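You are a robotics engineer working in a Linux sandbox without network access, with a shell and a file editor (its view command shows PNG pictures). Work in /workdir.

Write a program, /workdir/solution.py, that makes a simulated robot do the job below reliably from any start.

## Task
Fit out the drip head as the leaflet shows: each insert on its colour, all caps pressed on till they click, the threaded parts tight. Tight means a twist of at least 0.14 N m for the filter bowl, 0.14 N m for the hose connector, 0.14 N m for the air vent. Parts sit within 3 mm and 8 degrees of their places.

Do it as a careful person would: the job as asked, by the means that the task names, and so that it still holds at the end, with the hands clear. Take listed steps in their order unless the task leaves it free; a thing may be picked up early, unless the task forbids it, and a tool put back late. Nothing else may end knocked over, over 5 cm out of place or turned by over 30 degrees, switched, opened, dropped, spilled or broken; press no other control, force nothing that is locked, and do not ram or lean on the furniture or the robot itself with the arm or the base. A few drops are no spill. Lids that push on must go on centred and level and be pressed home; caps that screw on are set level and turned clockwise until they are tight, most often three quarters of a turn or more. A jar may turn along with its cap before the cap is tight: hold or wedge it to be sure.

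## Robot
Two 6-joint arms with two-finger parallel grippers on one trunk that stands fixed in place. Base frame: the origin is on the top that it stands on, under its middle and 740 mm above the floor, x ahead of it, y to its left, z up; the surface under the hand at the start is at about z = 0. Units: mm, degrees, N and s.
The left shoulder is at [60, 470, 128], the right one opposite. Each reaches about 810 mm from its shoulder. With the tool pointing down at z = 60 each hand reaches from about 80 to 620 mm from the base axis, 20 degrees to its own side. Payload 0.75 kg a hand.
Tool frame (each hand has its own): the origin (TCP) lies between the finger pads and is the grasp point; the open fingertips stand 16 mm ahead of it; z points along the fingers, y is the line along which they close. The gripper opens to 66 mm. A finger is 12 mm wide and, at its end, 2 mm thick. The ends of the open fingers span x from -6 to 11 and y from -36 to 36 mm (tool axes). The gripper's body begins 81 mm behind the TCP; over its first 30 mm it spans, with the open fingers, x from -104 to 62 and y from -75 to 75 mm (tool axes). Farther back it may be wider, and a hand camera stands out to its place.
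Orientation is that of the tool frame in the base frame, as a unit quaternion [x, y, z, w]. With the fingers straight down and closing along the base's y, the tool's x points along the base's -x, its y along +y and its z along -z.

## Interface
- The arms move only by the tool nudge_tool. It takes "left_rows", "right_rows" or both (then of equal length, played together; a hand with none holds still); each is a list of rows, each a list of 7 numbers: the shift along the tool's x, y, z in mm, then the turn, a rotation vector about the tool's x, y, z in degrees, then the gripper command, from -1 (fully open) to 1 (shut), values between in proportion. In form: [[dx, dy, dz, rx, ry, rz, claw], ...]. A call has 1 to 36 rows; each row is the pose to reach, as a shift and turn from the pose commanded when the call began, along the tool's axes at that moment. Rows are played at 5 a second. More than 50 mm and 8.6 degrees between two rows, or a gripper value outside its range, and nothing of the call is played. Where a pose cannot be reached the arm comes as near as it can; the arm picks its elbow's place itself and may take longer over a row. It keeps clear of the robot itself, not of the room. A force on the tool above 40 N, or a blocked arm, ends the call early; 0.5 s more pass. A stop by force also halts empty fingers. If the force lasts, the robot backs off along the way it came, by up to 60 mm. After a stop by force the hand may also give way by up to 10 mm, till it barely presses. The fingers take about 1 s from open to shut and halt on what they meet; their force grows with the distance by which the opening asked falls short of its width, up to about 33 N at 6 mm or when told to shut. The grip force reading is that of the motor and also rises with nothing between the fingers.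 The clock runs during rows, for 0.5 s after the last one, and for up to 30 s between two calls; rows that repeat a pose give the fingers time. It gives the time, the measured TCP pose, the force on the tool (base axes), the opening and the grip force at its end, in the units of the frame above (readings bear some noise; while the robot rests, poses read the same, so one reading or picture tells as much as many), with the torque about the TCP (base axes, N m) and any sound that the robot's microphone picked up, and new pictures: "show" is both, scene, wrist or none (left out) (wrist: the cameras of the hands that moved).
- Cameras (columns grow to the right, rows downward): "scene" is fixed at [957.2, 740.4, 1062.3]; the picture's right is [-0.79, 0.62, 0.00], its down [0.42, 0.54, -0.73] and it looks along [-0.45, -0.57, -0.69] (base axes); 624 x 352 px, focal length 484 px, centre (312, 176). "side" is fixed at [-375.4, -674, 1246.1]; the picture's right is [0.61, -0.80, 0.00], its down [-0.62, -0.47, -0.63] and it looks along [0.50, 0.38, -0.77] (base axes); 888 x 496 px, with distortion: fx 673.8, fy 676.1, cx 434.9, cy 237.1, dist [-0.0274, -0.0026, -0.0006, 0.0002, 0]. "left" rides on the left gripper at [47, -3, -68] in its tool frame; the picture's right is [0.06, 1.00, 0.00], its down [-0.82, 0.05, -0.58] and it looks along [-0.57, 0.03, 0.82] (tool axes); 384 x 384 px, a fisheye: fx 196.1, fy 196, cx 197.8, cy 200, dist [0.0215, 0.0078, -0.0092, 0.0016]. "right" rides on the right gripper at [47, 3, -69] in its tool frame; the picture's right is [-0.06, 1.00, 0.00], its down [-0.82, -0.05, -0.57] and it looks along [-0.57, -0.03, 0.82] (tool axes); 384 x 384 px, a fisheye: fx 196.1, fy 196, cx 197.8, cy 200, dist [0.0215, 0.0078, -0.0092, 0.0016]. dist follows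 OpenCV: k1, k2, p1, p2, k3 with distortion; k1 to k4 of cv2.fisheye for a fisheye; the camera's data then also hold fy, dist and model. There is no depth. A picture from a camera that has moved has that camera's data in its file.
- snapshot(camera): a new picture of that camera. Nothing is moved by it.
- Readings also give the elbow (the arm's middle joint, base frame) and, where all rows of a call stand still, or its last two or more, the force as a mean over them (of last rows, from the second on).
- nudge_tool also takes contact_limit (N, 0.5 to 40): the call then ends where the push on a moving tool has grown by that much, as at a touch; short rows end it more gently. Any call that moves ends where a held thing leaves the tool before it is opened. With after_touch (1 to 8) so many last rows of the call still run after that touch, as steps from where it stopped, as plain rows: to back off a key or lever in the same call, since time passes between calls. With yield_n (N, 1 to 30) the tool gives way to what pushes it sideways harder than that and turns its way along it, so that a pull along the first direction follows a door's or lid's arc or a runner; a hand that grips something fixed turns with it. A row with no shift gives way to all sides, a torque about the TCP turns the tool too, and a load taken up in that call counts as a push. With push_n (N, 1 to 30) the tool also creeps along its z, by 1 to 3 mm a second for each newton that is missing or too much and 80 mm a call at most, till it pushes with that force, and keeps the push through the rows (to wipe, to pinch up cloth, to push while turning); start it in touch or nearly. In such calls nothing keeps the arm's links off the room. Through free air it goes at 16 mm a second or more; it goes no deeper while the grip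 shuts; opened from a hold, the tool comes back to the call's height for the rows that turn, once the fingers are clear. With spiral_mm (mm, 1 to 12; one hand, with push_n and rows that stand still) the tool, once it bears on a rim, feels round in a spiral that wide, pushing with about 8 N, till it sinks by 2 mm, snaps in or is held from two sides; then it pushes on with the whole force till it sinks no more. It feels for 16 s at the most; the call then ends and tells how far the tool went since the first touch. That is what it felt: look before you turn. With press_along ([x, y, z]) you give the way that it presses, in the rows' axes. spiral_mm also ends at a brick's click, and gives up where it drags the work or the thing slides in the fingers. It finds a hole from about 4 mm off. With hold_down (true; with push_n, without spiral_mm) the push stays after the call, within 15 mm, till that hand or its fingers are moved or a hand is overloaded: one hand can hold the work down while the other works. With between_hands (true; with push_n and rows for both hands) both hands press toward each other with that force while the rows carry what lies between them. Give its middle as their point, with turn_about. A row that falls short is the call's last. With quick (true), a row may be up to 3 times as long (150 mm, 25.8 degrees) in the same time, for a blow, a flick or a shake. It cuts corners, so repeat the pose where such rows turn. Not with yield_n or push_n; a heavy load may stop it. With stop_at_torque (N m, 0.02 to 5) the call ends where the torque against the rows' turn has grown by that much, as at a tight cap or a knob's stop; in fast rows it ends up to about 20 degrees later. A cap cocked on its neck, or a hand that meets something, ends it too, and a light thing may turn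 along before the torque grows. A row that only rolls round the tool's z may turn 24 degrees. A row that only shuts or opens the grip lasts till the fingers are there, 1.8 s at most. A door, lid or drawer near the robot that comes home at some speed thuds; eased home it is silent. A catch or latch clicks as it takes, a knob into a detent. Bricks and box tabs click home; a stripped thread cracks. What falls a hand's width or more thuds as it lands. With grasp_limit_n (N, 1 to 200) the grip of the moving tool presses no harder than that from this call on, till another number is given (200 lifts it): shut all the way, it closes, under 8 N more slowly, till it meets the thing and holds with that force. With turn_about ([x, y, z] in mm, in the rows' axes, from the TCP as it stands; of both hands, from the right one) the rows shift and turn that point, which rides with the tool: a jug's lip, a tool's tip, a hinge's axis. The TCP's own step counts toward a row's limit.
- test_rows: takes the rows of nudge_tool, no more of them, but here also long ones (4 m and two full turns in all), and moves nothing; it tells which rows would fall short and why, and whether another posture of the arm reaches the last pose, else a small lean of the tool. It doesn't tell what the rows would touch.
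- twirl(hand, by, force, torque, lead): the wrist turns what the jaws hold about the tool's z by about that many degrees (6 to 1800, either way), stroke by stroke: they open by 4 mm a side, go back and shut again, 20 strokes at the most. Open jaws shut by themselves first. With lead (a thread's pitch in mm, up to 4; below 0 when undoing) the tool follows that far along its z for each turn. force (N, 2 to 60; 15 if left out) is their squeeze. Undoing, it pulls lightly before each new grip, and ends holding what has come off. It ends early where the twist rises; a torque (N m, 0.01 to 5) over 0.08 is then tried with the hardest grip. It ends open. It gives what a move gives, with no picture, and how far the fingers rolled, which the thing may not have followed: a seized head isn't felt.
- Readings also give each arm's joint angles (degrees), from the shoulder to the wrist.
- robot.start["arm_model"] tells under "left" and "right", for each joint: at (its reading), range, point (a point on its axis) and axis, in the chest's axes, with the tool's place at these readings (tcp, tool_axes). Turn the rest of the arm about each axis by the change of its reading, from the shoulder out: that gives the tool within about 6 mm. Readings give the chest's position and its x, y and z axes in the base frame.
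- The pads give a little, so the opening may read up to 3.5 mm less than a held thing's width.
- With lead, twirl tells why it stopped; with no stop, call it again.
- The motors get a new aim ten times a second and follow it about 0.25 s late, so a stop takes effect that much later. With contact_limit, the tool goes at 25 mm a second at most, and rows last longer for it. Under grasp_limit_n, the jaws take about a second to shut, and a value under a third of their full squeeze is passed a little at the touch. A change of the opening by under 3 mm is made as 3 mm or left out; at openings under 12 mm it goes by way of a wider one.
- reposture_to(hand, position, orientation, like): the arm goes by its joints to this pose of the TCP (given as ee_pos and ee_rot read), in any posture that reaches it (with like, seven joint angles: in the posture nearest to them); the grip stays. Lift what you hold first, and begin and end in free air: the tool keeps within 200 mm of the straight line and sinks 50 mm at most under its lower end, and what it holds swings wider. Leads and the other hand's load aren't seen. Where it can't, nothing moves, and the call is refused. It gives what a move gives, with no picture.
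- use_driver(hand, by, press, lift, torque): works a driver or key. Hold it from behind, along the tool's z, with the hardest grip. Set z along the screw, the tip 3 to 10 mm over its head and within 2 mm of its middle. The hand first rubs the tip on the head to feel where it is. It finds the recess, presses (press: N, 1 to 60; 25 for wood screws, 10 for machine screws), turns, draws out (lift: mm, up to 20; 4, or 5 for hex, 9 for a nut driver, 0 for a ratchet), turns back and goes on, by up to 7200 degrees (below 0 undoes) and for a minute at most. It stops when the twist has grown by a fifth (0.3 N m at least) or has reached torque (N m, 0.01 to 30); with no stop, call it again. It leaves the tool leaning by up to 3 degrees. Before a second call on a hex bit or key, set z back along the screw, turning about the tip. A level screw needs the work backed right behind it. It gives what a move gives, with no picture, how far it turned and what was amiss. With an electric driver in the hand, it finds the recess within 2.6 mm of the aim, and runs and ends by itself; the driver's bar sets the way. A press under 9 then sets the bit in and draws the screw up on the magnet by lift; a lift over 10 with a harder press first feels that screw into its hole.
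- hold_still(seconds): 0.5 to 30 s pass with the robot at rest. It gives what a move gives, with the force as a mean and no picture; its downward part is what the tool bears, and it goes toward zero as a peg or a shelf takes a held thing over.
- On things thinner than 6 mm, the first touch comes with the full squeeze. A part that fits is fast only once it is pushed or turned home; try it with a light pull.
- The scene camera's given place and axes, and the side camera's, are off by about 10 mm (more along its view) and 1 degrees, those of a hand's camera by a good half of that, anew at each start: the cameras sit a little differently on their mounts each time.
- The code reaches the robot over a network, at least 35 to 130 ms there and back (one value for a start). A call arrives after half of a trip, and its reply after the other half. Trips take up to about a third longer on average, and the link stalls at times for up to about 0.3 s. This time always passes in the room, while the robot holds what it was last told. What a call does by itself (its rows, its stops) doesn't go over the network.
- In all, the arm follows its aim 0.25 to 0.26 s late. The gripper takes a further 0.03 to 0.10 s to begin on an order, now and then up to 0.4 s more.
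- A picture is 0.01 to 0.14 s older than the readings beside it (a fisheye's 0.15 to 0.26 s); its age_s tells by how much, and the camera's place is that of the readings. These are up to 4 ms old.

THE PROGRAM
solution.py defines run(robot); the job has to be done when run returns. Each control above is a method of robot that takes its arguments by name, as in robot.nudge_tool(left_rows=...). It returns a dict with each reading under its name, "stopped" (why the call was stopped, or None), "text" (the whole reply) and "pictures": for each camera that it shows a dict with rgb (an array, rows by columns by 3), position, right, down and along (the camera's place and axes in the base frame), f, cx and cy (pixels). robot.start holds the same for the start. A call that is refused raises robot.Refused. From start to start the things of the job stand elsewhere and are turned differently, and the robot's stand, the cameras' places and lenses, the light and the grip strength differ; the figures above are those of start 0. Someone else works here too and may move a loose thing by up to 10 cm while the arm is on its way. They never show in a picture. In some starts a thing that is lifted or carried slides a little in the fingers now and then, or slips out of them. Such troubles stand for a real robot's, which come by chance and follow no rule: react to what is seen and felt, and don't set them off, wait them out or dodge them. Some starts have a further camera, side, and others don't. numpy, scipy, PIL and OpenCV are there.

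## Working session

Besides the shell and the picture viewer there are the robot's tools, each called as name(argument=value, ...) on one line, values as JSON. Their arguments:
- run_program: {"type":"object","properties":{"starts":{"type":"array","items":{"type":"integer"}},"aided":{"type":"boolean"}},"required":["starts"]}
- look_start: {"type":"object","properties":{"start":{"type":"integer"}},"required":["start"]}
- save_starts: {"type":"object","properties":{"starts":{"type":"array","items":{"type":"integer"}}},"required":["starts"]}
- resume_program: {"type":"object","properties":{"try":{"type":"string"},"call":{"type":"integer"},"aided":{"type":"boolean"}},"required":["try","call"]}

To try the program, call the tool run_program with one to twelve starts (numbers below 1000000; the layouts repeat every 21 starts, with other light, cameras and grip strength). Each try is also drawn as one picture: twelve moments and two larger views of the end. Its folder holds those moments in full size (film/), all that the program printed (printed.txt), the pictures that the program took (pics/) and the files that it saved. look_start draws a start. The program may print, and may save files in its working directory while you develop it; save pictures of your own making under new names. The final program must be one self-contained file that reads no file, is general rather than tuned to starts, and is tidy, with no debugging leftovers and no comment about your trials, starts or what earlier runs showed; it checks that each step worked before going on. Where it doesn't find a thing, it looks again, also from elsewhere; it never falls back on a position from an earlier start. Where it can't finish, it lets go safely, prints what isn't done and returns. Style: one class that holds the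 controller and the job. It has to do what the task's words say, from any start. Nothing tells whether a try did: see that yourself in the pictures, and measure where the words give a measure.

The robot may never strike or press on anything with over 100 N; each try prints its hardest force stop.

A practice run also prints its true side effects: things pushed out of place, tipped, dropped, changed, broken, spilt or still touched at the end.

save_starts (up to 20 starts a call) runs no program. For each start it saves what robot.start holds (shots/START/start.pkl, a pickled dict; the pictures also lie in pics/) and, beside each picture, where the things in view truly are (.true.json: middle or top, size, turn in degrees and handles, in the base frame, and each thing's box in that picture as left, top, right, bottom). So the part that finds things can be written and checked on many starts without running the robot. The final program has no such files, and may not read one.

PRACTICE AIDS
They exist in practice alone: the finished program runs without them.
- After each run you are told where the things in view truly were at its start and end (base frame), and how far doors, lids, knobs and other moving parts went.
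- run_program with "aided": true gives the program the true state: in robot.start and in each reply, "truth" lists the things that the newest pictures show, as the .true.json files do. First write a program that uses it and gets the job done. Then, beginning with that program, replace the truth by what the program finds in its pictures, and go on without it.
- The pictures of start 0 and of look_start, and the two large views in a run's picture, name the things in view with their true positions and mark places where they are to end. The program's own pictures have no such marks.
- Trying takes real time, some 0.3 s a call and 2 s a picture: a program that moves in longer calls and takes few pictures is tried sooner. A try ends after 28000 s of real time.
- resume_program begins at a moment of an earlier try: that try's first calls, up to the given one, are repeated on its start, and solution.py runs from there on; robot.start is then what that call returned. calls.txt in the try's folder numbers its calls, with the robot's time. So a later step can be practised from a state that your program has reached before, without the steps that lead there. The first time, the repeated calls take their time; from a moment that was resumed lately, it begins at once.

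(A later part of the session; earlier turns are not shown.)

```bash
cd /workdir && sed -n '165,400p' src/b_math.py
```

```text
    rays = np.where(np.abs(rays) < 1e-9, 1e-9, rays)
    offset = eye[:2] - solids[:, :2]
    a, b = np.sum(rays[:, :2] ** 2, 1)[:, None], rays[:, :2] @ offset.T
    root = b * b - a * (np.sum(offset ** 2, 1) - solids[:, 2] ** 2)
    wall_in, wall_out = ((-b + s * np.sqrt(np.maximum(root, 0))) / a for s in (-1, 1))
    low, high = ((solids[:, k] - eye[2]) / rays[:, 2:] for k in (3, 4))
    enter = np.maximum(wall_in, np.minimum(low, high))
    met = (root > 0) & (enter > 0) & (enter < np.minimum(wall_out, np.maximum(low, high)))
    distances, ends = [np.where(met, enter, np.inf)], [enter > wall_in]
    for corners in boxes:
        planes = (np.array(corners)[:, None] - eye) / rays
        enter = planes.min(0).max(1, keepdims=True)
        distances.append(np.where((enter > 0) & (enter < planes.max(0).min(1, keepdims=True)), enter, np.inf))
        ends.append(planes.min(0)[:, 2:] == enter)
    distances, rows = np.hstack(distances), np.arange(len(rays))
    first = distances.argmin(1)
    nearest = distances[rows, first]
    return nearest, np.where(np.isfinite(nearest), first, -1), np.hstack(ends)[rows, first] | np.isinf(nearest)


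def edge_points(eye, cylinders, boxes=(), spacing=2.5):
    """Points, tangents and owners' indices along the rims and the sides of solids as seen from the eye."""
    groups = []
    for k, (x, y, radius, z0, z1, _) in enumerate(cylinders):
        around = np.linspace(0, 2 * np.pi, max(20, int(6.3 * radius / spacing)), endpoint=False)
        spokes = np.c_[np.cos(around), np.sin(around), 0 * around]
        groups += [(radius * spokes + (x, y, z), np.cross(UP, spokes), k) for z in ((z0, z1) if z1 - z0 > 2 else (z1,))]
        graze = np.arccos(min(1, radius / np.hypot(eye[0] - x, eye[1] - y)))
        heights = np.arange(z0 + spacing / 2, z1 - 1, spacing)[:, None] * UP
        for side in np.arctan2(eye[1] - y, eye[0] - x) + np.array([-graze, graze]):
            groups.append((heights + (x + radius * np.cos(side), y + radius * np.sin(side), 0), 0 * heights + UP, k))
    for k, corners in enumerate(boxes):
        rounding = 2.0
        inner = np.array(corners) + [[rounding], [-rounding]]
        for along, side, level in np.ndindex(2, 2, 2):
            run = np.arange(inner[0, along] + 2, inner[1, along] - 2, 1.8 * spacing)
            points, tangents = np.zeros((2, len(run), 3))
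            points[:, along], points[:, 1 - along], points[:, 2] = run, inner[side, 1 - along], inner[level, 2]
            tangents[:, along] = 1
            out = unit(np.cross(points - eye, tangents))
            out *= np.sign(out[:, 1 - along] * (side - 0.5) + out[:, 2] * (level - 0.5))[:, None]
            groups.append((points + rounding * out, tangents, len(cylinders) + k))
    return (np.vstack([g[0] for g in groups]), np.vstack([g[1] for g in groups]),
            np.concatenate([np.full(len(g[0]), g[2]) for g in groups]))


def image_normals(lens, body, points, tangents):
    """Pixels of a body's edge points, and the unit normals of its edges there; the body's pose is in the camera's frame."""
    pixels = project(lens, carry(body, points))
    along = unit(project(lens, carry(body, points + 0.1 * tangents)) - pixels)
    return pixels, along[:, ::-1] * (-1, 1)


def find_steps(image, pixels, normals, contrasts, reach):
    """Offsets along the normals, and weights, of the nearby colour steps most like the expected contrasts."""
    offsets = np.arange(-reach - 1.5, reach + 1.6, 0.5)
    size = np.linalg.norm(contrasts, axis=1)
    profiles = np.sum(sample(image, pixels[:, None] + offsets[:, None] * normals[:, None]) * unit(contrasts)[:, None], 2)
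    slopes, offsets = profiles[:, 4:] - profiles[:, :-4], offsets[2:-2]
    best = (slopes * np.exp(-0.5 * (offsets / reach) ** 2))[:, 1:-1].argmax(1) + 1
    before, peak, after = (slopes[np.arange(len(best)), best + k] for k in (-1, 0, 1))
    found = (peak >= before) & (peak >= after) & (peak > np.maximum(0.2 * size, 5))
    return (offsets[best] + 0.25 * (before - after) / np.minimum(before - 2 * peak + after, -1e-6),
            found * np.clip(peak / 30, 0, 1))


def track(view, body, edges, spread, reaches, pivot=np.eye(4)):
    """Moves a body (posed in the camera's frame) till its edges lie on those of the picture.

    edges(body, reach) gives points, pixels, normals and contrasts. The spread is how far the first pose may be off, as a
    step in the pivot frame, which is given in the body's.
    """
    prior, moved = np.diag(1 / np.asarray(spread, float) ** 2), np.zeros(6)
    before, after = body @ pivot, np.linalg.inv(pivot)
    information, share, count = np.zeros((6, 6)), 0.0, 0
    for reach in reaches:
        points, pixels, normals, contrasts = edges(before @ step(moved) @ after, reach)
        if len(points) < 8:
            return Record(pose=body, information=np.zeros((6, 6)), share=0.0, count=0, moved=0 * moved)
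        offsets, strength = find_steps(view.image, pixels, normals, contrasts, reach)
        goals, points = pixels + offsets[:, None] * normals, carry(after, points)
        for _ in range(3):
            trials = before @ step(moved + np.vstack([np.zeros(6), 0.01 * np.eye(6)]))
            misses = np.array([np.sum((project(view.lens, carry(t, points)) - goals) * normals, 1) for t in trials])
            slopes = (misses[1:] - misses[0]) / 0.01
            weights = strength / (1 + (misses[0] / (reach / 4)) ** 2) / (reach / 2) ** 2
            information = (slopes * weights) @ slopes.T
            moved = moved - np.linalg.solve(information + prior, slopes @ (weights * misses[0]) + prior @ moved)
        fitting = (strength > 0) & (np.abs(misses[0]) < 0.8)
        share, count = fitting.mean(), int(fitting.sum())
    return Record(pose=before @ step(moved) @ after, information=information, share=share, count=count, moved=moved)


def placed(shape, x=0.0, y=0.0, z=0.0):
    """A part's cylinders with its foot at this point."""
    return [(x, y, radius, z + z0, z + z1, colour) for radius, z0, z1, colour in shape]


def silhouette(view, body, shape):
    """The mask of a part that has this pose in the base frame."""
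    mask, around = np.zeros(view.image.shape[:2], bool), np.linspace(0, 2 * np.pi, 16, endpoint=False)
    for radius, *ends, _ in shape:
        rims = np.vstack([np.c_[radius * np.cos(around), radius * np.sin(around), z + 0 * around] for z in ends])
        mask |= shadow(view, carry(body, rims))
    return mask


def shadow(view, points):
    """The mask of the convex body round these points."""
    corners = cv2.convexHull(pixels_of(view, points).astype(np.float32))[:, 0]
    return cv2.fillConvexPoly(np.zeros(view.image.shape[:2], np.uint8), np.round(corners * 8).astype(np.int32), 1, shift=3) > 0


def grown(mask, pixels):
    return cv2.dilate(mask.astype(np.uint8), cv2.getStructuringElement(cv2.MORPH_ELLIPSE, (2 * pixels + 1,) * 2)) > 0


def resting(kind, spot, floor=0.0, tip=0.0, heading=0.0):
    """The pose of a part with its middle over the spot: upright, or tipped by 90 or 180 degrees toward the heading."""
    shape, axes = SHAPES[kind], axis_turn(2, heading) @ axis_turn(1, tip + DIPS.get(kind, 0) * (tip == 90))
    lowest = min(z * axes[2, 2] - radius * abs(axes[2, 0]) for radius, *ends, _ in shape for z in ends)
    return pose((*(spot[:2] - axes[:2, 2] * balance(shape)), floor - lowest), axes)


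def headings(kind, spacing):
    """The ways that a lying part of this kind may point."""
    return range(0, 180 if kind in REVERSIBLE else 360, spacing)


def balance(shape):
    """How far above its foot the middle of a shape's outline lies."""
    return sum(r * (z1 * z1 - z0 * z0) for r, z0, z1, _ in shape) / sum(2 * r * (z1 - z0) for r, z0, z1, _ in shape)


def middle(part):
    return carry(part.pose, balance(SHAPES[part.kind]) * UP)


def among(part, parts):
    return any(part is other for other in parts)


def displacement(kind, old, new):
    """The least motion that takes a part from one pose to the other."""
    centre = balance(SHAPES[kind]) * UP
    axis = -new[:3, 2] if kind in REVERSIBLE and new[:3, 2] @ old[:3, 2] < 0 else new[:3, 2]
    axes = turn(unit(np.cross(old[:3, 2], axis)) * angle_between(old[:3, 2], axis))
    return pose(carry(new, centre) - axes @ carry(old, centre), axes)


def on_level(view, pixels, height):
    """Where the rays of these pixels meet the level of that height."""
    rays = unproject(view.lens, pixels) @ view.camera[:3, :3].T
    return view.camera[:3, 3] + rays * ((height - view.camera[2, 3]) / np.minimum(rays[..., 2], -1e-3))[..., None]


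def pixels_of(view, points):
    return project(view.lens, carry(np.linalg.inv(view.camera), points))


def level_grid(view, height, cell, half):
    """A square grid of points at this height under the camera."""
    grid = np.stack(np.meshgrid(*[np.arange(-half, half) * cell] * 2, [0], indexing="ij"), -1)[:, :, 0]
    return grid + (*view.camera[:2, 3], height)


def best_placement(grid, marks, headings):
    """The support for, and the pose on the table of, the pattern whose marks (x, y, map) gather most from their maps."""
    cell, best = grid[1, 0, 0] - grid[0, 0, 0], (-np.inf, None)
    for heading in headings:
        axes = axis_turn(2, heading)
        support = sum(np.roll(values, np.round(-axes[:2, :2] @ (x, y) / cell).astype(int), (0, 1)) for x, y, values in marks)
        if support.max() > best[0]:
            best = (support.max(), pose(grid[np.unravel_index(support.argmax(), support.shape)] * (1, 1, 0), axes))
    return best


def box_gap(frame, box, points):
    """How far the points are from a box that stands on the table; negative within it."""
    local = carry(np.linalg.inv(frame), points)
    beyond = np.maximum(np.subtract((*box[0][:2], -999), local), local - box[1])
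    return np.linalg.norm(np.maximum(beyond, 0), axis=-1) + np.minimum(beyond.max(-1), 0)


def spun(body, degrees):
    """The pose turned about its own z."""
    return body @ pose(np.zeros(np.shape(degrees) + (3,)), axis_turn(2, degrees))


def hand_points(opening):
    """Points on the outside of a hand, and the room that each needs round it."""
    share = np.linspace(0, 1, 12)[:, None, None] ** 1.5
    tip, root = (np.array([(x, y, z) for x in np.linspace(*xs, 4) for y in ys])
                 for xs, ys, z in (((-4, 10), (0, 2.5), 15.5), ((-33, 27), (9, 42), -76)))
    finger = ((1 - share) * tip + share * root).reshape(-1, 3) + (0, opening / 2, 0)
    rail = [(x, y, z, 10) for x in (-25, 0, 25) for y in np.linspace(-67, 67, 9) for z in (-90, -110)]
    box = [(x, y, z, 8) for x, z in ((-100, -104), (-85, -111), (-70, -118), (-107, -118)) for y in (-15, 0, 15)]
    rest = np.array(rail + box + [(47, 0, -72, 12), (50, 0, -100, 12), (0, 0, -150, 50), (0, 0, -200, 50)])
    return np.vstack([finger, finger * (1, -1, 1), rest[:, :3]]), np.r_[np.zeros(2 * len(finger)), rest[:, 3]]


def tip_of(body):
    """0 for an upright part, 90 for one that lies, 180 for one on its head."""
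    return 90 * int(round(angle_between(body[:3, 2], UP) / 90))


def nominal_hold(kind, slant, height):
    """A part's pose in the tool's frame, when pinched at this height with the fingers at this slant to its axis.

    A thin part that is taken from the side lies out toward the fingers' ends, which have to stay above the table.
    """
    axes = axis_turn(1, slant - 180)
    sine, cosine = np.abs(axes[[0, 2], 2])
    outward = max(0, 3.5 * sine + 7 * cosine + 1 - GRIPS[kind][1] / 2) * np.sign(axes[2, 0]) if sine > 0.6 else 0
    pinch = (0.5 if kind in THREADED and slant == 0 else PINCH[0], *PINCH[1:])
    return pose(pinch + axes @ (outward, 0, -height), axes)


def pinched(hold):
    """The hold as the closing fingers leave it: the part's axis in the plane midway between them."""
    return pose(hold[:3, 3] * (1, 0, 1), axis_turn(1, np.degrees(np.arctan2(hold[0, 2], hold[2, 2]))))
```

```bash
cd /workdir && sed -n '1,125p' src/c_core.py
```

```text
class DripHeadJob:
    """The controller of both arms and the job that they do."""

    class Setback(Exception):
        """A step did not work out; it may be tried again."""

    def __init__(self, robot):
        self.robot = robot
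        self.reading = robot.start
        self.arms = {hand: self.new_arm(hand) for hand in HANDS}
        self.head = None
        self.sightings = []
        self.fitted = []
        self.parts = []
        self.upset = set()
        self.barred = []
        self.wood_seen = np.zeros(MAP_SIZE, bool)
        self.walls = self.table = self.rack = None
        self.cells = np.stack(np.meshgrid(*map(np.arange, (*MAP_SIZE, 1)), indexing="ij"), -1)[:, :, 0] * MAP_CELL + MAP_CORNER
        self.chance = np.random.default_rng(0)
        self.clicks = 0

    def new_arm(self, hand):
        camera = self.reading["pictures"][hand]
        tool = pose(self.reading[hand + "_ee_pos"], Rotation.from_quat(self.reading[hand + "_ee_rot"]).as_matrix())
        seen = pose(camera["position"], turn(rotvec(np.array([camera["right"], camera["down"], camera["along"]]).T)))
        mount = np.linalg.inv(tool) @ seen
        rays = unproject(camera, np.stack(np.meshgrid(*map(np.arange, camera["rgb"].shape[1::-1])), -1))
        return Record(given_mount=mount, mount=mount, offsets=np.zeros(6), local=np.eye(4),
                      command=pose(tool[:3, 3] + 3.5 * UP, tool[:3, :3]), doubt=0.8,
                      opening=FULL_OPENING, held=None, hold=None, rays=rays, finger_fits=[])

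    # ------------------------------------------------------------------ motion

    def call(self, name, **arguments):
        try:
            reply = getattr(self.robot, name)(**arguments)
        except self.robot.Refused as refusal:
            raise self.Setback(f"a call was refused: {refusal}")
        if "left_ee_pos" in reply:
            self.reading = reply
        self.clicks += any(sound in str(reply.get("heard")) for sound in ("snap", "click"))
        return reply

    def joints(self, hand):
        """The joint angles as read, sharpened by the finer reading of the tool's place."""
        coarse = np.delete(np.array(self.reading[hand + "_joint angles"], float), 2) * JOINT_SIGN[hand]
        rates = tool_rates(hand, coarse)
        miss = self.reading[hand + "_ee_pos"] - forward(hand, coarse)[:3, 3]
        return coarse + rates @ np.linalg.solve(rates.T @ rates + 3 * np.eye(3), miss)

    def width(self, hand):
        return self.reading[hand + "_gripper_width"]

    def tool(self, hand):
        """Where the tool truly is: the calibrated arm, corrected by the last look at the head."""
        arm = self.arms[hand]
        return forward(hand, self.joints(hand) + arm.offsets) @ arm.local

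    def rows(self, hand, aims, opening):
        steps = unstep(np.linalg.inv(self.arms[hand].command) @ aims).round(4)
        return [[*row.tolist(), float(1 - 2 * opening / FULL_OPENING)] for row in steps]

    def send(self, hand, aims, show="none", swing=8.3, **options):
        """Sends rows for the commanded poses, in as many calls as it takes, and keeps track of the last."""
        arm, poses = self.arms[hand], []
        for start, aim in zip([arm.command, *aims], aims):
            poses += self.between(start, aim, 48, swing)
        while poses:
            batch, poses = poses[:36], poses[36:]
            rows = self.rows(hand, batch, arm.opening)
            reply = self.call("nudge_tool", **{hand + "_rows": rows}, show="none" if poses else show, **options)
            arm.command = pose(batch[-1][:3, 3], turn(rotvec(batch[-1][:3, :3])))
            if reply["stopped"] or any("reach" in key for key in reply):
                joints = self.joints(hand)
                arm.command, arm.doubt = forward(hand, joints - 0.75 * slack(joints)[0]), 0.7
                break
        return reply

    def play(self, hand, poses, opening=None, rest=0, push=0.0, free=False, **options):
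        """Moves through true poses, one a row, leading each joint by its sag and its friction play.

        With push (N, one value or one a row) the joints are led further, by as much as presses straight down that hard.
        Where the tool ends in free air, its miss corrects the record of the commanded pose.
        """
        arm, now = self.arms[hand], self.joints(hand)
        if opening is not None:
            arm.opening = float(np.clip(opening, 0, FULL_OPENING))
        path = inverse(hand, np.array(poses) @ np.linalg.inv(arm.local)) - arm.offsets
        sag, play = slack(now)
        lag, aims = np.clip(inverse(hand, arm.command) + sag - now, -play, play), []
        for change, joints, force in zip(np.diff(path, axis=0, prepend=now[None]), path, np.broadcast_to(push, len(path))):
            sag, play = slack(joints)
            lag = np.clip(lag + change * play / 0.1, -play, play)
            torques = -force * np.degrees(tool_rates(hand, joints, PINCH)[:, 2]) / 1000
            aims.append(joints - sag + lag + torques / JOINT_STIFFNESS)
        reply = self.send(hand, forward(hand, np.array(aims + aims[-1:] * rest)), **options)
        if free and not reply["stopped"]:
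            miss = np.clip(self.joints(hand) - path[-1], -1, 1)
            arm.command, arm.doubt = forward(hand, inverse(hand, arm.command) + arm.doubt * miss), max(0.3, 0.6 * arm.doubt)
        return reply

    def between(self, start, goal, stride, swing=6.5):
        """Poses along the straight way, the start left out."""
        shift, spin = goal[:3, 3] - start[:3, 3], rotvec(goal[:3, :3] @ start[:3, :3].T)
        count = int(max(1, np.ceil(np.linalg.norm(shift) / stride), np.ceil(np.linalg.norm(spin) / swing)))
        return [pose(start[:3, 3] + k / count * shift, turn(k / count * spin) @ start[:3, :3]) for k in range(1, count + 1)]

    def go(self, hand, *goals, stride=38.0, opening=None, look=False):
        """Moves through the goals in free air; gives the view from the last one if asked to look."""
        poses = [self.tool(hand)]
        for goal in goals:
            poses += self.between(poses[-1], goal, stride)
        return self.follow(hand, poses[1:], opening, look)

    def follow(self, hand, poses, opening=None, look=False):
        """Plays poses in free air, and backs off if it meets something."""
        options = {"show": "wrist", "rest": 1} if look else {}
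        poses, reached = [self.tool(hand), *poses], 1
        for _ in range(3):
            reply = self.play(hand, poses[reached:], opening, free=True, **options)
            stop = reply["stopped"] or ""
            reached = np.linalg.norm(unstep(np.linalg.inv(self.tool(hand)) @ poses), axis=1).argmin()
            if not ("left the tool" in stop and not self.arms[hand].held or "force" in stop and stretch(hand, poses[reached])):
                break
```

```bash
cd /workdir && cat src/f_plan.py
```

```text
    # ------------------------------------------------------------------ planning

    def clearance(self, tools, opening, ignored=None, carried=None):
        """For each tool pose, the room between the hand (with what it carries) and the nearest obstacle."""
        points, room = hand_points(opening)
        if carried is not None:
            points, room = np.vstack([points, carried[:3, 3]]), np.r_[room, GRIPS[ignored.kind][1] / 2]
        points = np.einsum("nij,pj->npi", tools[:, :3, :3], points) + tools[:, None, :3, 3]
        solids = list(STANDS)
        for part in self.parts:
            if part is not ignored:
                length, radius = SHAPES[part.kind][-1][2], max(c[0] for c in SHAPES[part.kind])
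                if tip_of(part.pose) != 90:
                    solids.append((*middle(part)[:2], radius, 0, max(part.pose[2, 3], carry(part.pose, length * UP)[2])))
                else:
                    solids += [(x, y, radius + 1, 0, z + radius) for x, y, z in carry(part.pose, np.outer((0.1, 0.5, 0.9), length * UP))]
        gaps = [points[..., 2] + 5 * (room == 0)]
        if self.head is not None:
            solids += [(*carry(self.head, (x, y, 0))[:2], radius, 0, z1) for x, y, radius, _, z1, _ in self.head_solids()]
        if self.rack is not None:
            solids += [(*carry(self.rack, (x, y, 0))[:2], *rest) for x, y, *rest in RACK_COLLARS]
        gaps += [box_gap(frame, box, points) for frame, box in self.boxes()]
        if self.walls is not None:
            cells = np.clip((points - MAP_CORNER)[..., :2] / MAP_CELL, 0, np.subtract(MAP_SIZE, 1))
            lean = np.radians(np.where(np.abs(points[..., 1]) < SHOULDER["left"][1], 25, 0))
            gaps.append(sample(self.walls, cells[..., ::-1]) * np.cos(lean) + points[..., 2] * np.sin(lean) - 5)
        low, high = points.min((0, 1)), points.max((0, 1))
        for x, y, radius, _, top in solids:
            if np.all(np.maximum(low - (x, y, top), (x, y, 0) - high) < (radius + 60, radius + 60, 60)):
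                beside, above = np.hypot(points[..., 0] - x, points[..., 1] - y) - radius, points[..., 2] - top
                gaps.append(np.where((beside > 0) & (above > 0), np.hypot(beside, above), np.maximum(beside, above)))
        return (np.min(gaps, 0) - room).min(1)

    def best_tool(self, hand, part, bodies, hold, opening):
        """The cost, pose and room of the best tool that has the part, at one of these poses, in this hold."""
        tools = np.concatenate([spun(body, np.arange(0, 360, 10.0)) for body in bodies]) @ np.linalg.inv(hold)
        tools = tools[(np.abs(tools[:, 2, 1]) < 0.36) & (tools[:, 2, 2] < -0.45)]
        margin = np.minimum(joint_margin(hand, tools) + 3, joint_margin(hand, shifted(tools, 55 * UP)))
        usable = margin > 4
        for refused in self.barred:
            usable &= np.linalg.norm(((tools - refused) * (70, 70, 70, 1))[:, :3], axis=1).max(1) > 10
        tools, margin = tools[usable], margin[usable]
        if not len(tools):
            return np.inf, None, None
        joints, room = inverse(hand, tools), self.clearance(tools, opening, part)
        cost = (np.where(room < -2, np.inf, 0.25 * np.maximum(8 - room, 0) ** 2) + 0.01 * np.maximum(25 - margin, 0) ** 2
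                + 0.015 * stretch(hand, shifted(tools, 55 * UP)) ** 2 + np.abs(joints[:, 5]) / 120 + np.abs(joints[:, 3]) / 40
                + 60 * np.abs(tools[:, 2, 1]) + 1.5 * part.failures * self.chance.random(len(tools)))
        return cost.min(), tools[cost.argmin()], room[cost.argmin()]

    def ways_to_take(self, part, start, slants):
        """For each hand and slant, the best way to take the part from this pose."""
        kind, bodies, ways = part.kind, [start], []
        length, (height, width) = SHAPES[kind][-1][2], GRIPS[kind]
        if kind in REVERSIBLE:
            bodies.append(start @ pose(length * UP, axis_turn(1, 180)))
        for hand in HANDS:
            for slant in slants:
                options = []
                for higher, spare, extra in ((0, 16, 0), (0, 9, 2), (min(5, length - height - 3), 9, 5)):
                    hold = nominal_hold(kind, slant, height + higher if abs(slant) < 120 else max(length - height, length / 3))
                    cost, tool, room = self.best_tool(hand, part, bodies, hold, width + spare)
                    options.append(Record(cost=cost + extra + abs(abs(slant) - abs(slants[0])) / 12, hand=hand, hold=hold,
                                          pick=tool, room=room, opening=width + spare))
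                    if cost < 4 or tool is None:
                        break
                ways.append(min(options, key=lambda way: way.cost))
        return [way for way in ways if way.cost < np.inf]

    def moves_to(self, part, ways, goal):
        """The best of these ways to put the part at the goal, as a list of one move or none."""
        moves = []
        for way in sorted(ways, key=lambda way: way.cost):
            if not moves or way.cost < moves[0].cost:
                cost, tool, _ = self.best_tool(way.hand, part, [goal], way.hold, GRIPS[part.kind][1] + 8)
                if way.cost + cost < (moves[0].cost if moves else np.inf):
                    moves = [Record(**{**vars(way), "cost": way.cost + cost, "goal": goal, "body": tool @ way.hold})]
        return moves

    def first_moves(self, part, start, seat, spots, relays):
        """The first moves of chains that take a part from a pose to its seat, by way of free spots if need be."""
        tip, moves = tip_of(start), []
        if tip == 0:
            moves = self.moves_to(part, self.ways_to_take(part, start, (0,) if part.kind in THREADED else SLANTS[0, 0]), seat)
        for next_tip in (0, 90)[:relays]:
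            if (tip, next_tip) not in SLANTS or any(move.cost < 15 + tip / 5 for move in moves):
                continue
            ways = self.ways_to_take(part, start, SLANTS[tip, next_tip])
            for spot in spots:
                for heading in range(0, 360, 60 if next_tip else 360):
                    for move in self.moves_to(part, ways, resting(part.kind, spot, 0, next_tip, heading)):
                        later = self.first_moves(part, move.goal, seat, [spot], next_tip // 90)
                        move.cost += 6 + min([other.cost for other in later], default=np.inf)
                        moves += [move] if move.cost < np.inf else []
                if len(moves) > 4:
                    break
        return moves

    def plan(self, part, seat):
        """The cheapest first move for a part, of those that the robot admits."""
        for spare in (6, 0):
            self.barred = []
            while moves := self.first_moves(part, part.pose, seat, self.free_spots(part, seat), 2):
                move = min(moves, key=lambda move: move.cost)
                refused = [tool for tool in (move.pick, move.body @ np.linalg.inv(move.hold))
                           if not self.admitted(move.hand, tool, move.opening, spare)]
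                if not refused:
                    return move
                self.barred += refused
        raise self.Setback(f"there is no safe way to move the {part.kind} part")

    def admitted(self, hand, tool, opening, spare):
        """Whether the robot, which keeps wide of its own body, lets the hand down to this pose with so much to spare."""
        arm = self.arms[hand]
        toward = min(((x, y, tool[2, 3]) - tool[:3, 3] for x, y, *_ in STANDS), key=np.linalg.norm)
        if np.linalg.norm(toward) > 210:
            return True
        self.park(HANDS[hand == "left"])
        tool = shifted(tool, spare * unit(toward))
        above = self.raised(hand, tool, 150)
        way = self.sweep(hand, self.raised(hand, self.tool(hand), 150), above)[::-4][::-1] + self.between(above, tool, 40)
        aims = forward(hand, inverse(hand, np.array(way)) - arm.offsets)
        reply = self.call("test_rows", **{hand + "_rows": self.rows(hand, aims, opening)})
        return str(len(way)) not in re.findall(r"\d+", reply["text"].split("(")[0])

    def stroke(self, hand, body, hold, width):
        """The longest free clockwise turn of the hand round a threaded part: the part's pose at its start, and its angle."""
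        bodies = spun(body, np.arange(0, 360, 5.0))
        bodies = bodies[np.argsort(inverse(hand, bodies @ np.linalg.inv(hold))[:, 5])]
        tools = bodies @ np.linalg.inv(hold)
        room = np.where(joint_margin(hand, tools) > 0, self.clearance(tools, width + 9), -np.inf)
        runs = np.flatnonzero(np.diff(np.r_[0, room > min(5, room.max() - 4), 0])).reshape(-1, 2)
        if not len(runs):
            raise self.Setback(f"the {hand} hand has no room to turn")
        first, end = runs[np.diff(runs).argmax()]
        return bodies[first], 5.0 * max(1, end - first - 1)

    def free_spots(self, part, seat, count=30):
        """Roomy spots on the table, the handiest first."""
        taken = ~self.table | np.any([box_gap(frame, box, self.cells) < 0 for frame, box in self.boxes()], 0)
        for x, y, radius in [c[:3] for c in STANDS] + [(*middle(p)[:2], 20) for p in self.parts if p is not part]:
            taken |= np.hypot(self.cells[..., 0] - x, self.cells[..., 1] - y) < radius
        room = cv2.distanceTransform((~taken).astype(np.uint8), cv2.DIST_L2, 5) * MAP_CELL
        detour = sum(np.linalg.norm(self.cells - end, axis=-1) for end in (middle(part), seat[:3, 3]))
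        merit, spots = np.where(room > 40, np.minimum(room, 80) - detour / 12, -np.inf), []
        while len(spots) < count and merit.max() > -np.inf:
            spots.append(self.cells[np.unravel_index(merit.argmax(), MAP_SIZE)])
            merit[np.linalg.norm(self.cells - spots[-1], axis=-1) < 60] = -np.inf
        return spots
```

```bash
cd /workdir && cat src/g_hands.py
```

```text
    # ------------------------------------------------------------------ picking up

    def inspect(self, point, distance=190):
        """Takes stock of what lies round a point, with the nearer free hand that gets there; gives the view."""
        for hand in sorted(HANDS, key=lambda hand: np.linalg.norm(SHOULDER[hand] - point)):
            for swing in (self.chance.uniform(-40, 40), 0, 70, -70):
                view = not self.arms[hand].held and self.look_at(hand, point, distance, swing)
                if view:
                    self.take_stock(view)
                    return view

    def locate(self, view, part, guesses, reaches=(8, 6, 4, 3, 2, 2), least=0.4):
        """Measures a loose part's pose by its outline, from the best of these guesses; False if the view doesn't show it."""
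        fits = []
        for guess in guesses:
            if tip_of(guess) == 90:
                spread, axes = (4, 4, 1.2, 4 if part.kind in DIPS else 0.01, 0.01, 10), level_axes(guess[:3, 2])
            else:
                spread, axes = (4, 4, 1.2, 0.01, 0.01, 0.01), np.eye(3)
            fit = self.sight_part(view, part.kind, guess, spread, reaches, axes, least)
            if fit and self.tinted_share(view, part.kind, fit.pose) > (0.3 if fit.share > 0.4 else 0.75):
                merit = fit.share + 0.15 * (guess is guesses[0] and part.kind in INSERTS)
                if part.kind == "cap" and tip_of(guess):
                    merit += 0.4 * self.tinted_share(view, "cap", fit.pose, SHAPES["cap"][-1:]) - 0.15
                fits.append((merit, fit.pose))
        if fits:
            part.pose, part.quality, part.votes = max(fits, key=lambda fit: fit[0])[1], 2.0, 1.5
        return bool(fits)

    def examine(self, view, part, *guesses):
        """Finds out how a part rests, and which way round; only a view from above settles that."""
        kind, spot = part.kind, middle(part)
        floor = self.floor_at(spot)
        guesses = ([*guesses, part.pose] + [resting(kind, spot, floor, tip) for tip in (0, 180)[:1 + (kind == "bowl")]]
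                   + [resting(kind, spot, floor, 90, heading) for heading in headings(kind, 30)])
        found = self.locate(view, part, guesses)
        part.examined = found and angle_between(spot - view.camera[:3, 3], -UP) < 25
        if tip_of(part.pose) == 90:
            self.upset.add(kind)
        elif found and kind == "blank":
            part.pose = resting(kind, middle(part), floor, 180 * (kind in self.upset and self.unevenness(view, part) > 0.3))
        return found

    @staticmethod
    def unevenness(view, part):
        """How unevenly lit the upper end of a standing part is: a hollow has shade in it."""
        radius, _, length, _ = SHAPES[part.kind][-1]
        disc = np.vstack([share * radius * axis_turn(2, np.arange(0, 360, 15))[:, :, 0] for share in (0.3, 0.6, 0.75)])
        pixels = pixels_of(view, carry(part.pose, disc + length * UP * (tip_of(part.pose) == 0)))
        return np.ptp(np.percentile(np.log(sample(view.image[..., 1], pixels) + 10), (10, 90)))

    @staticmethod
    def tinted_share(view, kind, body, shape=None):
        """How much of a part at this pose, or of this piece of its shape, shows the tint of its kind."""
        shape = shape or TINTED.get(kind, SHAPES[kind])
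        tint = next(tint for tint, kinds in KINDS_BY_TINT.items() if kind in kinds)
        area = silhouette(view, body, shape) & (view.free > 0)
        return view.tints[tint][area].mean() if area.any() else 0.0

    def pick(self, part, move):
        """Takes a part between the fingertips and lifts it, correcting the aim on the way down."""
        hand, arm, kind, planned = move.hand, self.arms[move.hand], part.kind, part.pose
        self.park(HANDS[hand == "left"])
        arm.local = np.eye(4)
        hover = max(40, 75 - carry(move.pick, PINCH)[2])
        view = self.travel(hand, self.raised(hand, move.pick, move.pick[2, 3] + hover), move.opening, look=True)
        part.quality = 0.0
        self.take_stock(view)
        if not (among(part, self.parts) and part.kind == kind
                and (part.examined and self.locate(view, part, [part.pose]) or self.examine(view, part, planned))):
            raise self.missing(part, "is not where it was seen")
        tool = displacement(kind, planned, part.pose) @ move.pick
        change = unstep(np.linalg.inv(move.pick) @ tool)
        if (np.linalg.norm(carry(tool, PINCH) - carry(move.pick, PINCH)) > 12 or np.linalg.norm(change[3:]) > 15
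                or joint_margin(hand, tool) < 0 or self.clearance(tool[None], move.opening, part)[0] < min(move.room - 2, 1)):
            raise self.Setback(f"the {kind} part has to be taken another way")
        view = self.go(hand, shifted(tool, 15 * UP), stride=10, look=True)
        if not self.locate(view, part, [part.pose], (4, 3, 2, 2), 0.2):
            raise self.missing(part, "is no longer under the hand")
        if not self.seize(part, move, displacement(kind, planned, part.pose) @ move.pick, hover + 5):
            raise self.missing(part, "was not between the fingers")

    def missing(self, part, how):
        """The setback of a part that is missing; what is known of it is now in doubt."""
        part.votes, part.quality, part.examined = min(part.votes, 0.3), 0.0, False
        return self.Setback(f"the {part.kind} part {how}")

    def seize(self, part, move, tool, rise):
        """Goes down to this tool pose, shuts the fingers and lifts the part; False if they find none."""
        hand, arm, kind = move.hand, self.arms[move.hand], part.kind
        self.descend(hand, tool, free=True)
        if np.linalg.norm(carry(self.tool(hand), PINCH) - carry(tool, PINCH)) > 4.5:
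            raise self.Setback(f"the fingers did not get down round the {kind} part")
        self.grip(hand, 0)
        if not self.grips(hand, kind):
            self.grip(hand, move.opening)
            return False
        self.parts = [other for other in self.parts if other is not part]
        arm.held, arm.hold = part, pinched(np.linalg.inv(self.tool(hand)) @ tool @ move.hold)
        self.measure_hold(self.go(hand, self.raised(hand, tool, tool[2, 3] + rise), stride=12, look=True), 1.0)
        return True

    def retake(self, part, seat):
        """Feels for a part that may have dropped onto its own seat, and puts it aside if it is there."""
        for way in sorted(self.ways_to_take(part, shifted(seat, 4 * UP), (0,)), key=lambda way: way.cost)[:1]:
            self.park(HANDS[way.hand == "left"])
            self.sight_head(self.travel(way.hand, self.raised(way.hand, way.pick, way.pick[2, 3] + 45), way.opening, look=True))
            self.seize(part, way, way.pick, 60)
            self.free_hand(way.hand)

    def grips(self, hand, kind):
        """Whether the opening is that of fingers shut on a part of this kind."""
        return -4.5 < self.width(hand) - GRIPS[kind][1] < 2.5

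    def measure_hold(self, view, doubt):
        """Measures how the part sits in the fingers: about as before, unless a slip explains the picture better."""
        arm, tool = self.arms[view.hand], self.tool(view.hand)
        if not self.grips(view.hand, arm.held.kind):
            raise self.Setback(f"the {arm.held.kind} part has slipped in the {view.hand} hand")
        along = 0.15 if arm.held.kind == "cap" else 0.7
        same, slipped = (self.sight_part(view, arm.held.kind, tool @ arm.hold, spread, reaches, tool[:3, :3], least)
                         for spread, reaches, least in ((doubt * np.array([1, 0.5, along, 0.7, 1.5, 0.01]), (4, 3, 2, 2), 0.25),
                                                        ((2.5, 0.4, 4, 0.7, 8, 0.01), (10, 8, 6, 4, 3, 2, 2), 0.4)))
        fit = slipped if slipped and slipped.count > 1.3 * (same.count if same else 0) else same
        if fit:
            arm.hold = np.linalg.inv(tool) @ fit.pose
        return fit

    # ------------------------------------------------------------------ putting down

    def descend(self, hand, goal, stride=3.5, **options):
        """Goes down in even steps, which the joints follow best, and sideways to the goal's line at the first of them."""
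        drop = self.tool(hand)[2, 3] - goal[2, 3]
        count = int(max(1, round(abs(drop) / stride)))
        reply = self.play(hand, shifted(goal, np.linspace(drop, 0, count + 1)[1:, None] * UP), **options)
        if reply["stopped"]:
            raise self.Setback(f"the {hand} hand was stopped: {reply['stopped']}")
        return reply

    def foot(self, hand):
        return (self.tool(hand) @ self.arms[hand].hold)[:3, 3]

    def holding(self, hand, body, height):
        """The tool pose that has the held part at this pose, but with its foot at this height."""
        return shifted(body, (height - body[2, 3]) * UP) @ np.linalg.inv(self.arms[hand].hold)

    def release(self, hand):
        """Takes the push off, opens the fingers a little and rises; gives the view from there."""
        arm, tool = self.arms[hand], self.tool(hand)
        self.play(hand, [tool])
        self.grip(hand, self.width(hand) + 10)
        arm.held = arm.hold = None
        return self.go(hand, self.raised(hand, tool, tool[2, 3] + 45), stride=10, look=True)

    def set_down(self, hand, body):
        """Puts the held part on a free spot of the table."""
        part = self.arms[hand].held
        view = self.travel(hand, self.holding(hand, body, body[2, 3] + 25), look=True)
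        if self.grips(hand, part.kind):
            self.measure_hold(view, 0.4)
        self.descend(hand, self.holding(hand, body, body[2, 3] + 4), free=True)
        self.descend(hand, self.holding(hand, body, body[2, 3] - 2.5))
        part.pose, part.quality, part.examined = shifted(body, (self.foot(hand) - body[:3, 3]) * (1, 1, 0)), 0.5, False
        self.parts.append(part)
        self.take_stock(self.release(hand))

    def enter(self, hand, body):
        """Lowers the held part into, or over, its place on the head; if it lands on the rim, aims afresh."""
        kind = self.arms[hand].held.kind
        entry = ENTRY[kind]
        hover = max(entry + 17, {"cap": 82, "bowl": 108}.get(kind, 0))
        view = self.travel(hand, self.holding(hand, body, hover), look=True)
        for trial in range(8):
            self.sight_head(view)
            self.measure_hold(view, 0.4 if trial == 0 else 1.0)
            if kind in THREADED and angle_between(self.arms[hand].hold[:3, 2], -UP) > 5:
                raise self.Setback(f"the {kind} part sits too crooked in the fingers to be turned")
            aim = shifted(body, 0.35 * trial * (trial > 1) * axis_turn(2, 150 * trial)[:, 0])
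            self.descend(hand, self.holding(hand, aim, entry + 4), free=True)
            self.descend(hand, self.holding(hand, aim, entry - 7))
            if not self.grips(hand, kind):
                raise self.Setback(f"the {kind} part has slipped in the {hand} hand")
            if self.foot(hand)[2] < entry - 2.7:
                return
            view = self.go(hand, self.holding(hand, body, hover), stride=6, look=True)
        raise self.Setback(f"the {kind} part would not go into its place")

    def press(self, hand, body, force):
        """Pushes the held part straight down toward its home, following it if it has slid up between the fingers."""
        home = HOME[self.arms[hand].held.kind]
        height = np.clip(self.foot(hand)[2] - 1, home - 7, home)
        self.play(hand, [self.holding(hand, body, height)] * 5, push=np.linspace(0, force, 5))

    def install(self, hand, body):
        """Puts the held part home on the head and lets go; gives the view from above it."""
        arm, clicks = self.arms[hand], self.clicks
        kind = arm.held.kind
        if kind in THREADED:
            body, span = self.stroke(hand, body, arm.hold, GRIPS[kind][1])
            self.enter(hand, body)
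            self.screw(hand, body, span)
            return self.release(hand)
        self.enter(hand, body)
        self.descend(hand, self.holding(hand, body, HOME[kind]))
        if kind in ("cap", "blank"):
            for force in (12, 18, 24, 28):
                if self.clicks == clicks:
                    self.press(hand, body, force)
            if self.clicks == clicks:
                raise self.Setback(f"the {kind} part did not click")
        elif self.foot(hand)[2] > HOME[kind] + 2.5:
            self.press(hand, body, 8)
        return self.release(hand)

    # ------------------------------------------------------------------ screwing

    def screw(self, hand, body, span):
        """Turns the held part clockwise, stroke by stroke, till it runs home, and tightens it."""
        kind, turned = self.arms[hand].held.kind, 0.0
        start = min(self.foot(hand)[2], HOME[kind] + 3 * PITCH)
        for stroke in range(int(6 * 360 / span) + 2):
            before = self.joints(hand)[5]
            reply = self.roll(hand, span, 10 if turned + span < 2.8 * 360 else 7, stop_at_torque=0.15)
            turned += self.joints(hand)[5] - before
            if reply["stopped"] and stroke == 0:
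                self.roll(hand, -turned, 10)
                raise self.Setback(f"the {kind} part sits cocked on its thread")
            body = shifted(body, (max(HOME[kind], start - PITCH * turned / 360) - body[2, 3]) * UP)
            if (reply["stopped"] or turned > 3.5 * 360) and self.tighten(hand, body):
                return
            span = self.regrip(hand, body, *GRIPS[kind])
            self.play(hand, [self.tool(hand)], push=3)
        self.release(hand)
        raise self.Setback(f"the {kind} part did not get tight")

    def regrip(self, hand, body, height, width):
        """Opens, rolls back and takes the part on its thread anew; gives the angle by which it can then be turned."""
        arm = self.arms[hand]
        kind, tool = arm.held.kind, self.tool(hand)
        hold = nominal_hold(kind, 0, height)
        body, span = self.stroke(hand, body, hold, width)
        goal = body @ np.linalg.inv(hold)
        above = max(goal[2, 3], body[2, 3] + GRIPS[kind][0] + PINCH[2]) + 7
        self.play(hand, [tool])
        self.grip(hand, self.width(hand) + 9)
        part, arm.held, arm.hold = arm.held, None, None
        self.go(hand, shifted(tool, (above - tool[2, 3]) * UP), stride=8)
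        self.roll(hand, inverse(hand, goal)[5] - arm.offsets[5] - self.joints(hand)[5], 24)
        self.descend(hand, goal, free=True, opening=width + 9)
        self.grip(hand, 0)
        if abs(self.width(hand) - width + 1) > 4:
            self.release(hand)
            raise self.Setback(f"the fingers did not close on the {kind} part")
        arm.held, arm.hold = part, hold
        return span

    def tighten(self, hand, body):
        """Twists the part by small steps, with the firmest grip that it offers; tells whether it took the torque."""
        torques = [0.0]
        for _ in range(4):
            span = self.regrip(hand, body, *TIGHTENING_GRIPS[self.arms[hand].held.kind])
            for _ in range(int(min(span, 34) / 1.7)):
                torques.append(self.roll(hand, 1.7, 2, rest=3)[hand + "_moment"][2])
                if min(torques[-2:]) > HARD_STOP or torques[-1] > 1.25 * HARD_STOP:
                    return True
            if len(torques) > 12 and np.median(torques[-8:]) < RUNNING:
                return False
        return len(torques) > 12 and np.median(torques[-12:]) > TIGHT
```

```bash
cd /workdir && cat src/h_job.py; cat rep.sh
```

```text
    # ------------------------------------------------------------------ the job

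    def get_ready(self):
        for hand in HANDS:
            self.measure_mount(self.view(hand, self.robot.start))
        self.find_head()
        for hand in HANDS:
            self.calibrate_arm(hand)
        for hand in HANDS[::-1]:
            self.survey(hand)
        self.raise_walls()

    def wanted(self, kind):
        """How many parts of this kind are still to be fitted."""
        return sum(step[0] == kind for step in STEPS[len(self.fitted):])

    def loose(self, kind):
        return [part for part in self.parts if part.kind == kind and self.on_table(part)]

    @staticmethod
    def doubtful(part):
        return not part.examined and (part.quality < 0.25 or tip_of(part.pose) > 0)

    def choose(self, kind):
        """The loose part of this kind that is surest to be there; None if further surveys show none either."""
        for turned in (0, 12, -12, 24, -24):
            for hand in HANDS[::-1] if turned else ():
                self.survey(hand, turned)
            for part in sorted(self.loose(kind), key=lambda part: part.failures / 3 - min(part.votes, 0.6) + tip_of(part.pose) / 300):
                if self.doubtful(part) and among(part, self.parts):
                    part.quality = 0.0
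                    view = self.inspect(middle(part), 170)
                    if not (view and self.examine(view, part) or part.quality):
                        self.parts = [other for other in self.parts if other is not part]
                if among(part, self.parts) and part.kind == kind:
                    return part

    def search(self, part, seat):
        """Looks round where a part was last, till as many of its kind are known as are still to be fitted."""
        spot = middle(part) * (1, 1, 0)
        for reach, heading in [(0, 0)] + [(140, heading) for heading in (0, 120, 240, 60, 180, 300)]:
            self.inspect(spot + reach * axis_turn(2, heading)[:, 0], 230)
            if not (reach or self.all_known(part.kind)) and np.linalg.norm((spot - seat[:3, 3])[:2]) < 25:
                self.retake(part, seat)
            if self.all_known(part.kind):
                return

    def all_known(self, kind):
        return sum(part.votes > 0.2 for part in self.loose(kind)) >= self.wanted(kind)

    def on_table(self, part):
        cell = np.clip((middle(part) - MAP_CORNER)[:2] / MAP_CELL, 0, np.subtract(MAP_SIZE, 1)).round().astype(int)
        return grown(self.table, 5)[tuple(cell)]

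    def seated(self, view, kind, seat):
        """Whether the view shows an insert or the screen standing at its seat."""
        top = SHAPES[kind][-1]
        return self.tinted_share(view, kind, seat, [(top[0] - 1, max(top[1], 23), top[2] - 1, top[3])]) > 0.6

    def fit(self, kind, spot):
        """Brings one part to its seat on the head."""
        seat, part, trouble = self.head @ pose((*spot, HOME[kind])), None, None
        for _ in range(20):
            try:
                if trouble:
                    self.recover(part, seat)
                    trouble = None
                if not among(part, self.parts) or part.kind != kind or self.doubtful(part) or part.failures > 2:
                    part = self.choose(kind)
                if part is None:
                    break
                move = self.plan(part, seat)
                self.pick(part, move)
                if move.goal is not seat:
                    self.set_down(move.hand, move.body)
                    continue
                view = self.install(move.hand, move.body)
                if kind in REVERSIBLE and not self.seated(view, kind, seat):
                    part.pose = seat
                    raise self.Setback(f"the {kind} part is not at its seat")
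                self.fitted.append(Record(kind=kind, seat=(*spot, HOME[kind])))
                return
            except self.Setback as setback:
                trouble = setback
        raise self.Setback(f"the {kind} part could not be fitted ({trouble or 'none was found'})")

    def recover(self, part, seat):
        """Frees the hands after a setback, and looks for the part if it has gone astray."""
        for hand in HANDS:
            self.free_hand(hand)
        if part:
            part.failures += 1
            if not (among(part, self.parts) and part.quality):
                self.search(part, seat)

    def free_hand(self, hand):
        """Lifts the hand clear, and puts aside what it still holds."""
        arm, tool = self.arms[hand], self.tool(hand)
        if arm.held:
            arm.held.pose = tool @ arm.hold
            self.grip(hand, 0)
            if self.width(hand) < 2.5:
                self.upset.add(arm.held.kind)
                arm.held = arm.hold = None
        if tool[2, 3] < 110:
            self.go(hand, self.raised(hand, tool, max(tool[2, 3] + 40, 100)), stride=10)
        if arm.held:
            self.put_aside(hand)

    def put_aside(self, hand):
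        """Stands or lays what the hand holds on the nearest free spot."""
        arm = self.arms[hand]
        part, way = arm.held, Record(cost=0.0, hand=hand, hold=arm.hold)
        for tip in (0, 90):
            for spot in self.free_spots(part, part.pose):
                for heading in range(0, 360, 60 if tip else 360):
                    for move in self.moves_to(part, [way], resting(part.kind, spot, 0, tip, heading)):
                        return self.set_down(hand, move.body)
        raise self.Setback(f"there is no place to put the {part.kind} part down")

    def run(self):
        try:
            self.get_ready()
            for kind, spot in STEPS:
                self.fit(kind, spot)
        except self.Setback as setback:
            print(f"Stopped: {setback}.")
            print("Not fitted:", ", ".join(kind for kind, _ in STEPS[len(self.fitted):]))
        for hand in HANDS:
            for action in (self.free_hand, self.park):
                with suppress(self.Setback):
                    action(hand)
#!/bin/sh
for d in runs/$1_start*; do echo "## $d"; grep -v "heard': .\{0,3\}snap.\{0,3\}}\|torque grew" $d/dev.txt | grep "SETBACK\|END\| ! \|inspect\|survey\|RELAY\|Traceback\|Error" | sed -e 's/; the commanded pose is now the measured one//' | cut -c1-${2:-190}; done
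```

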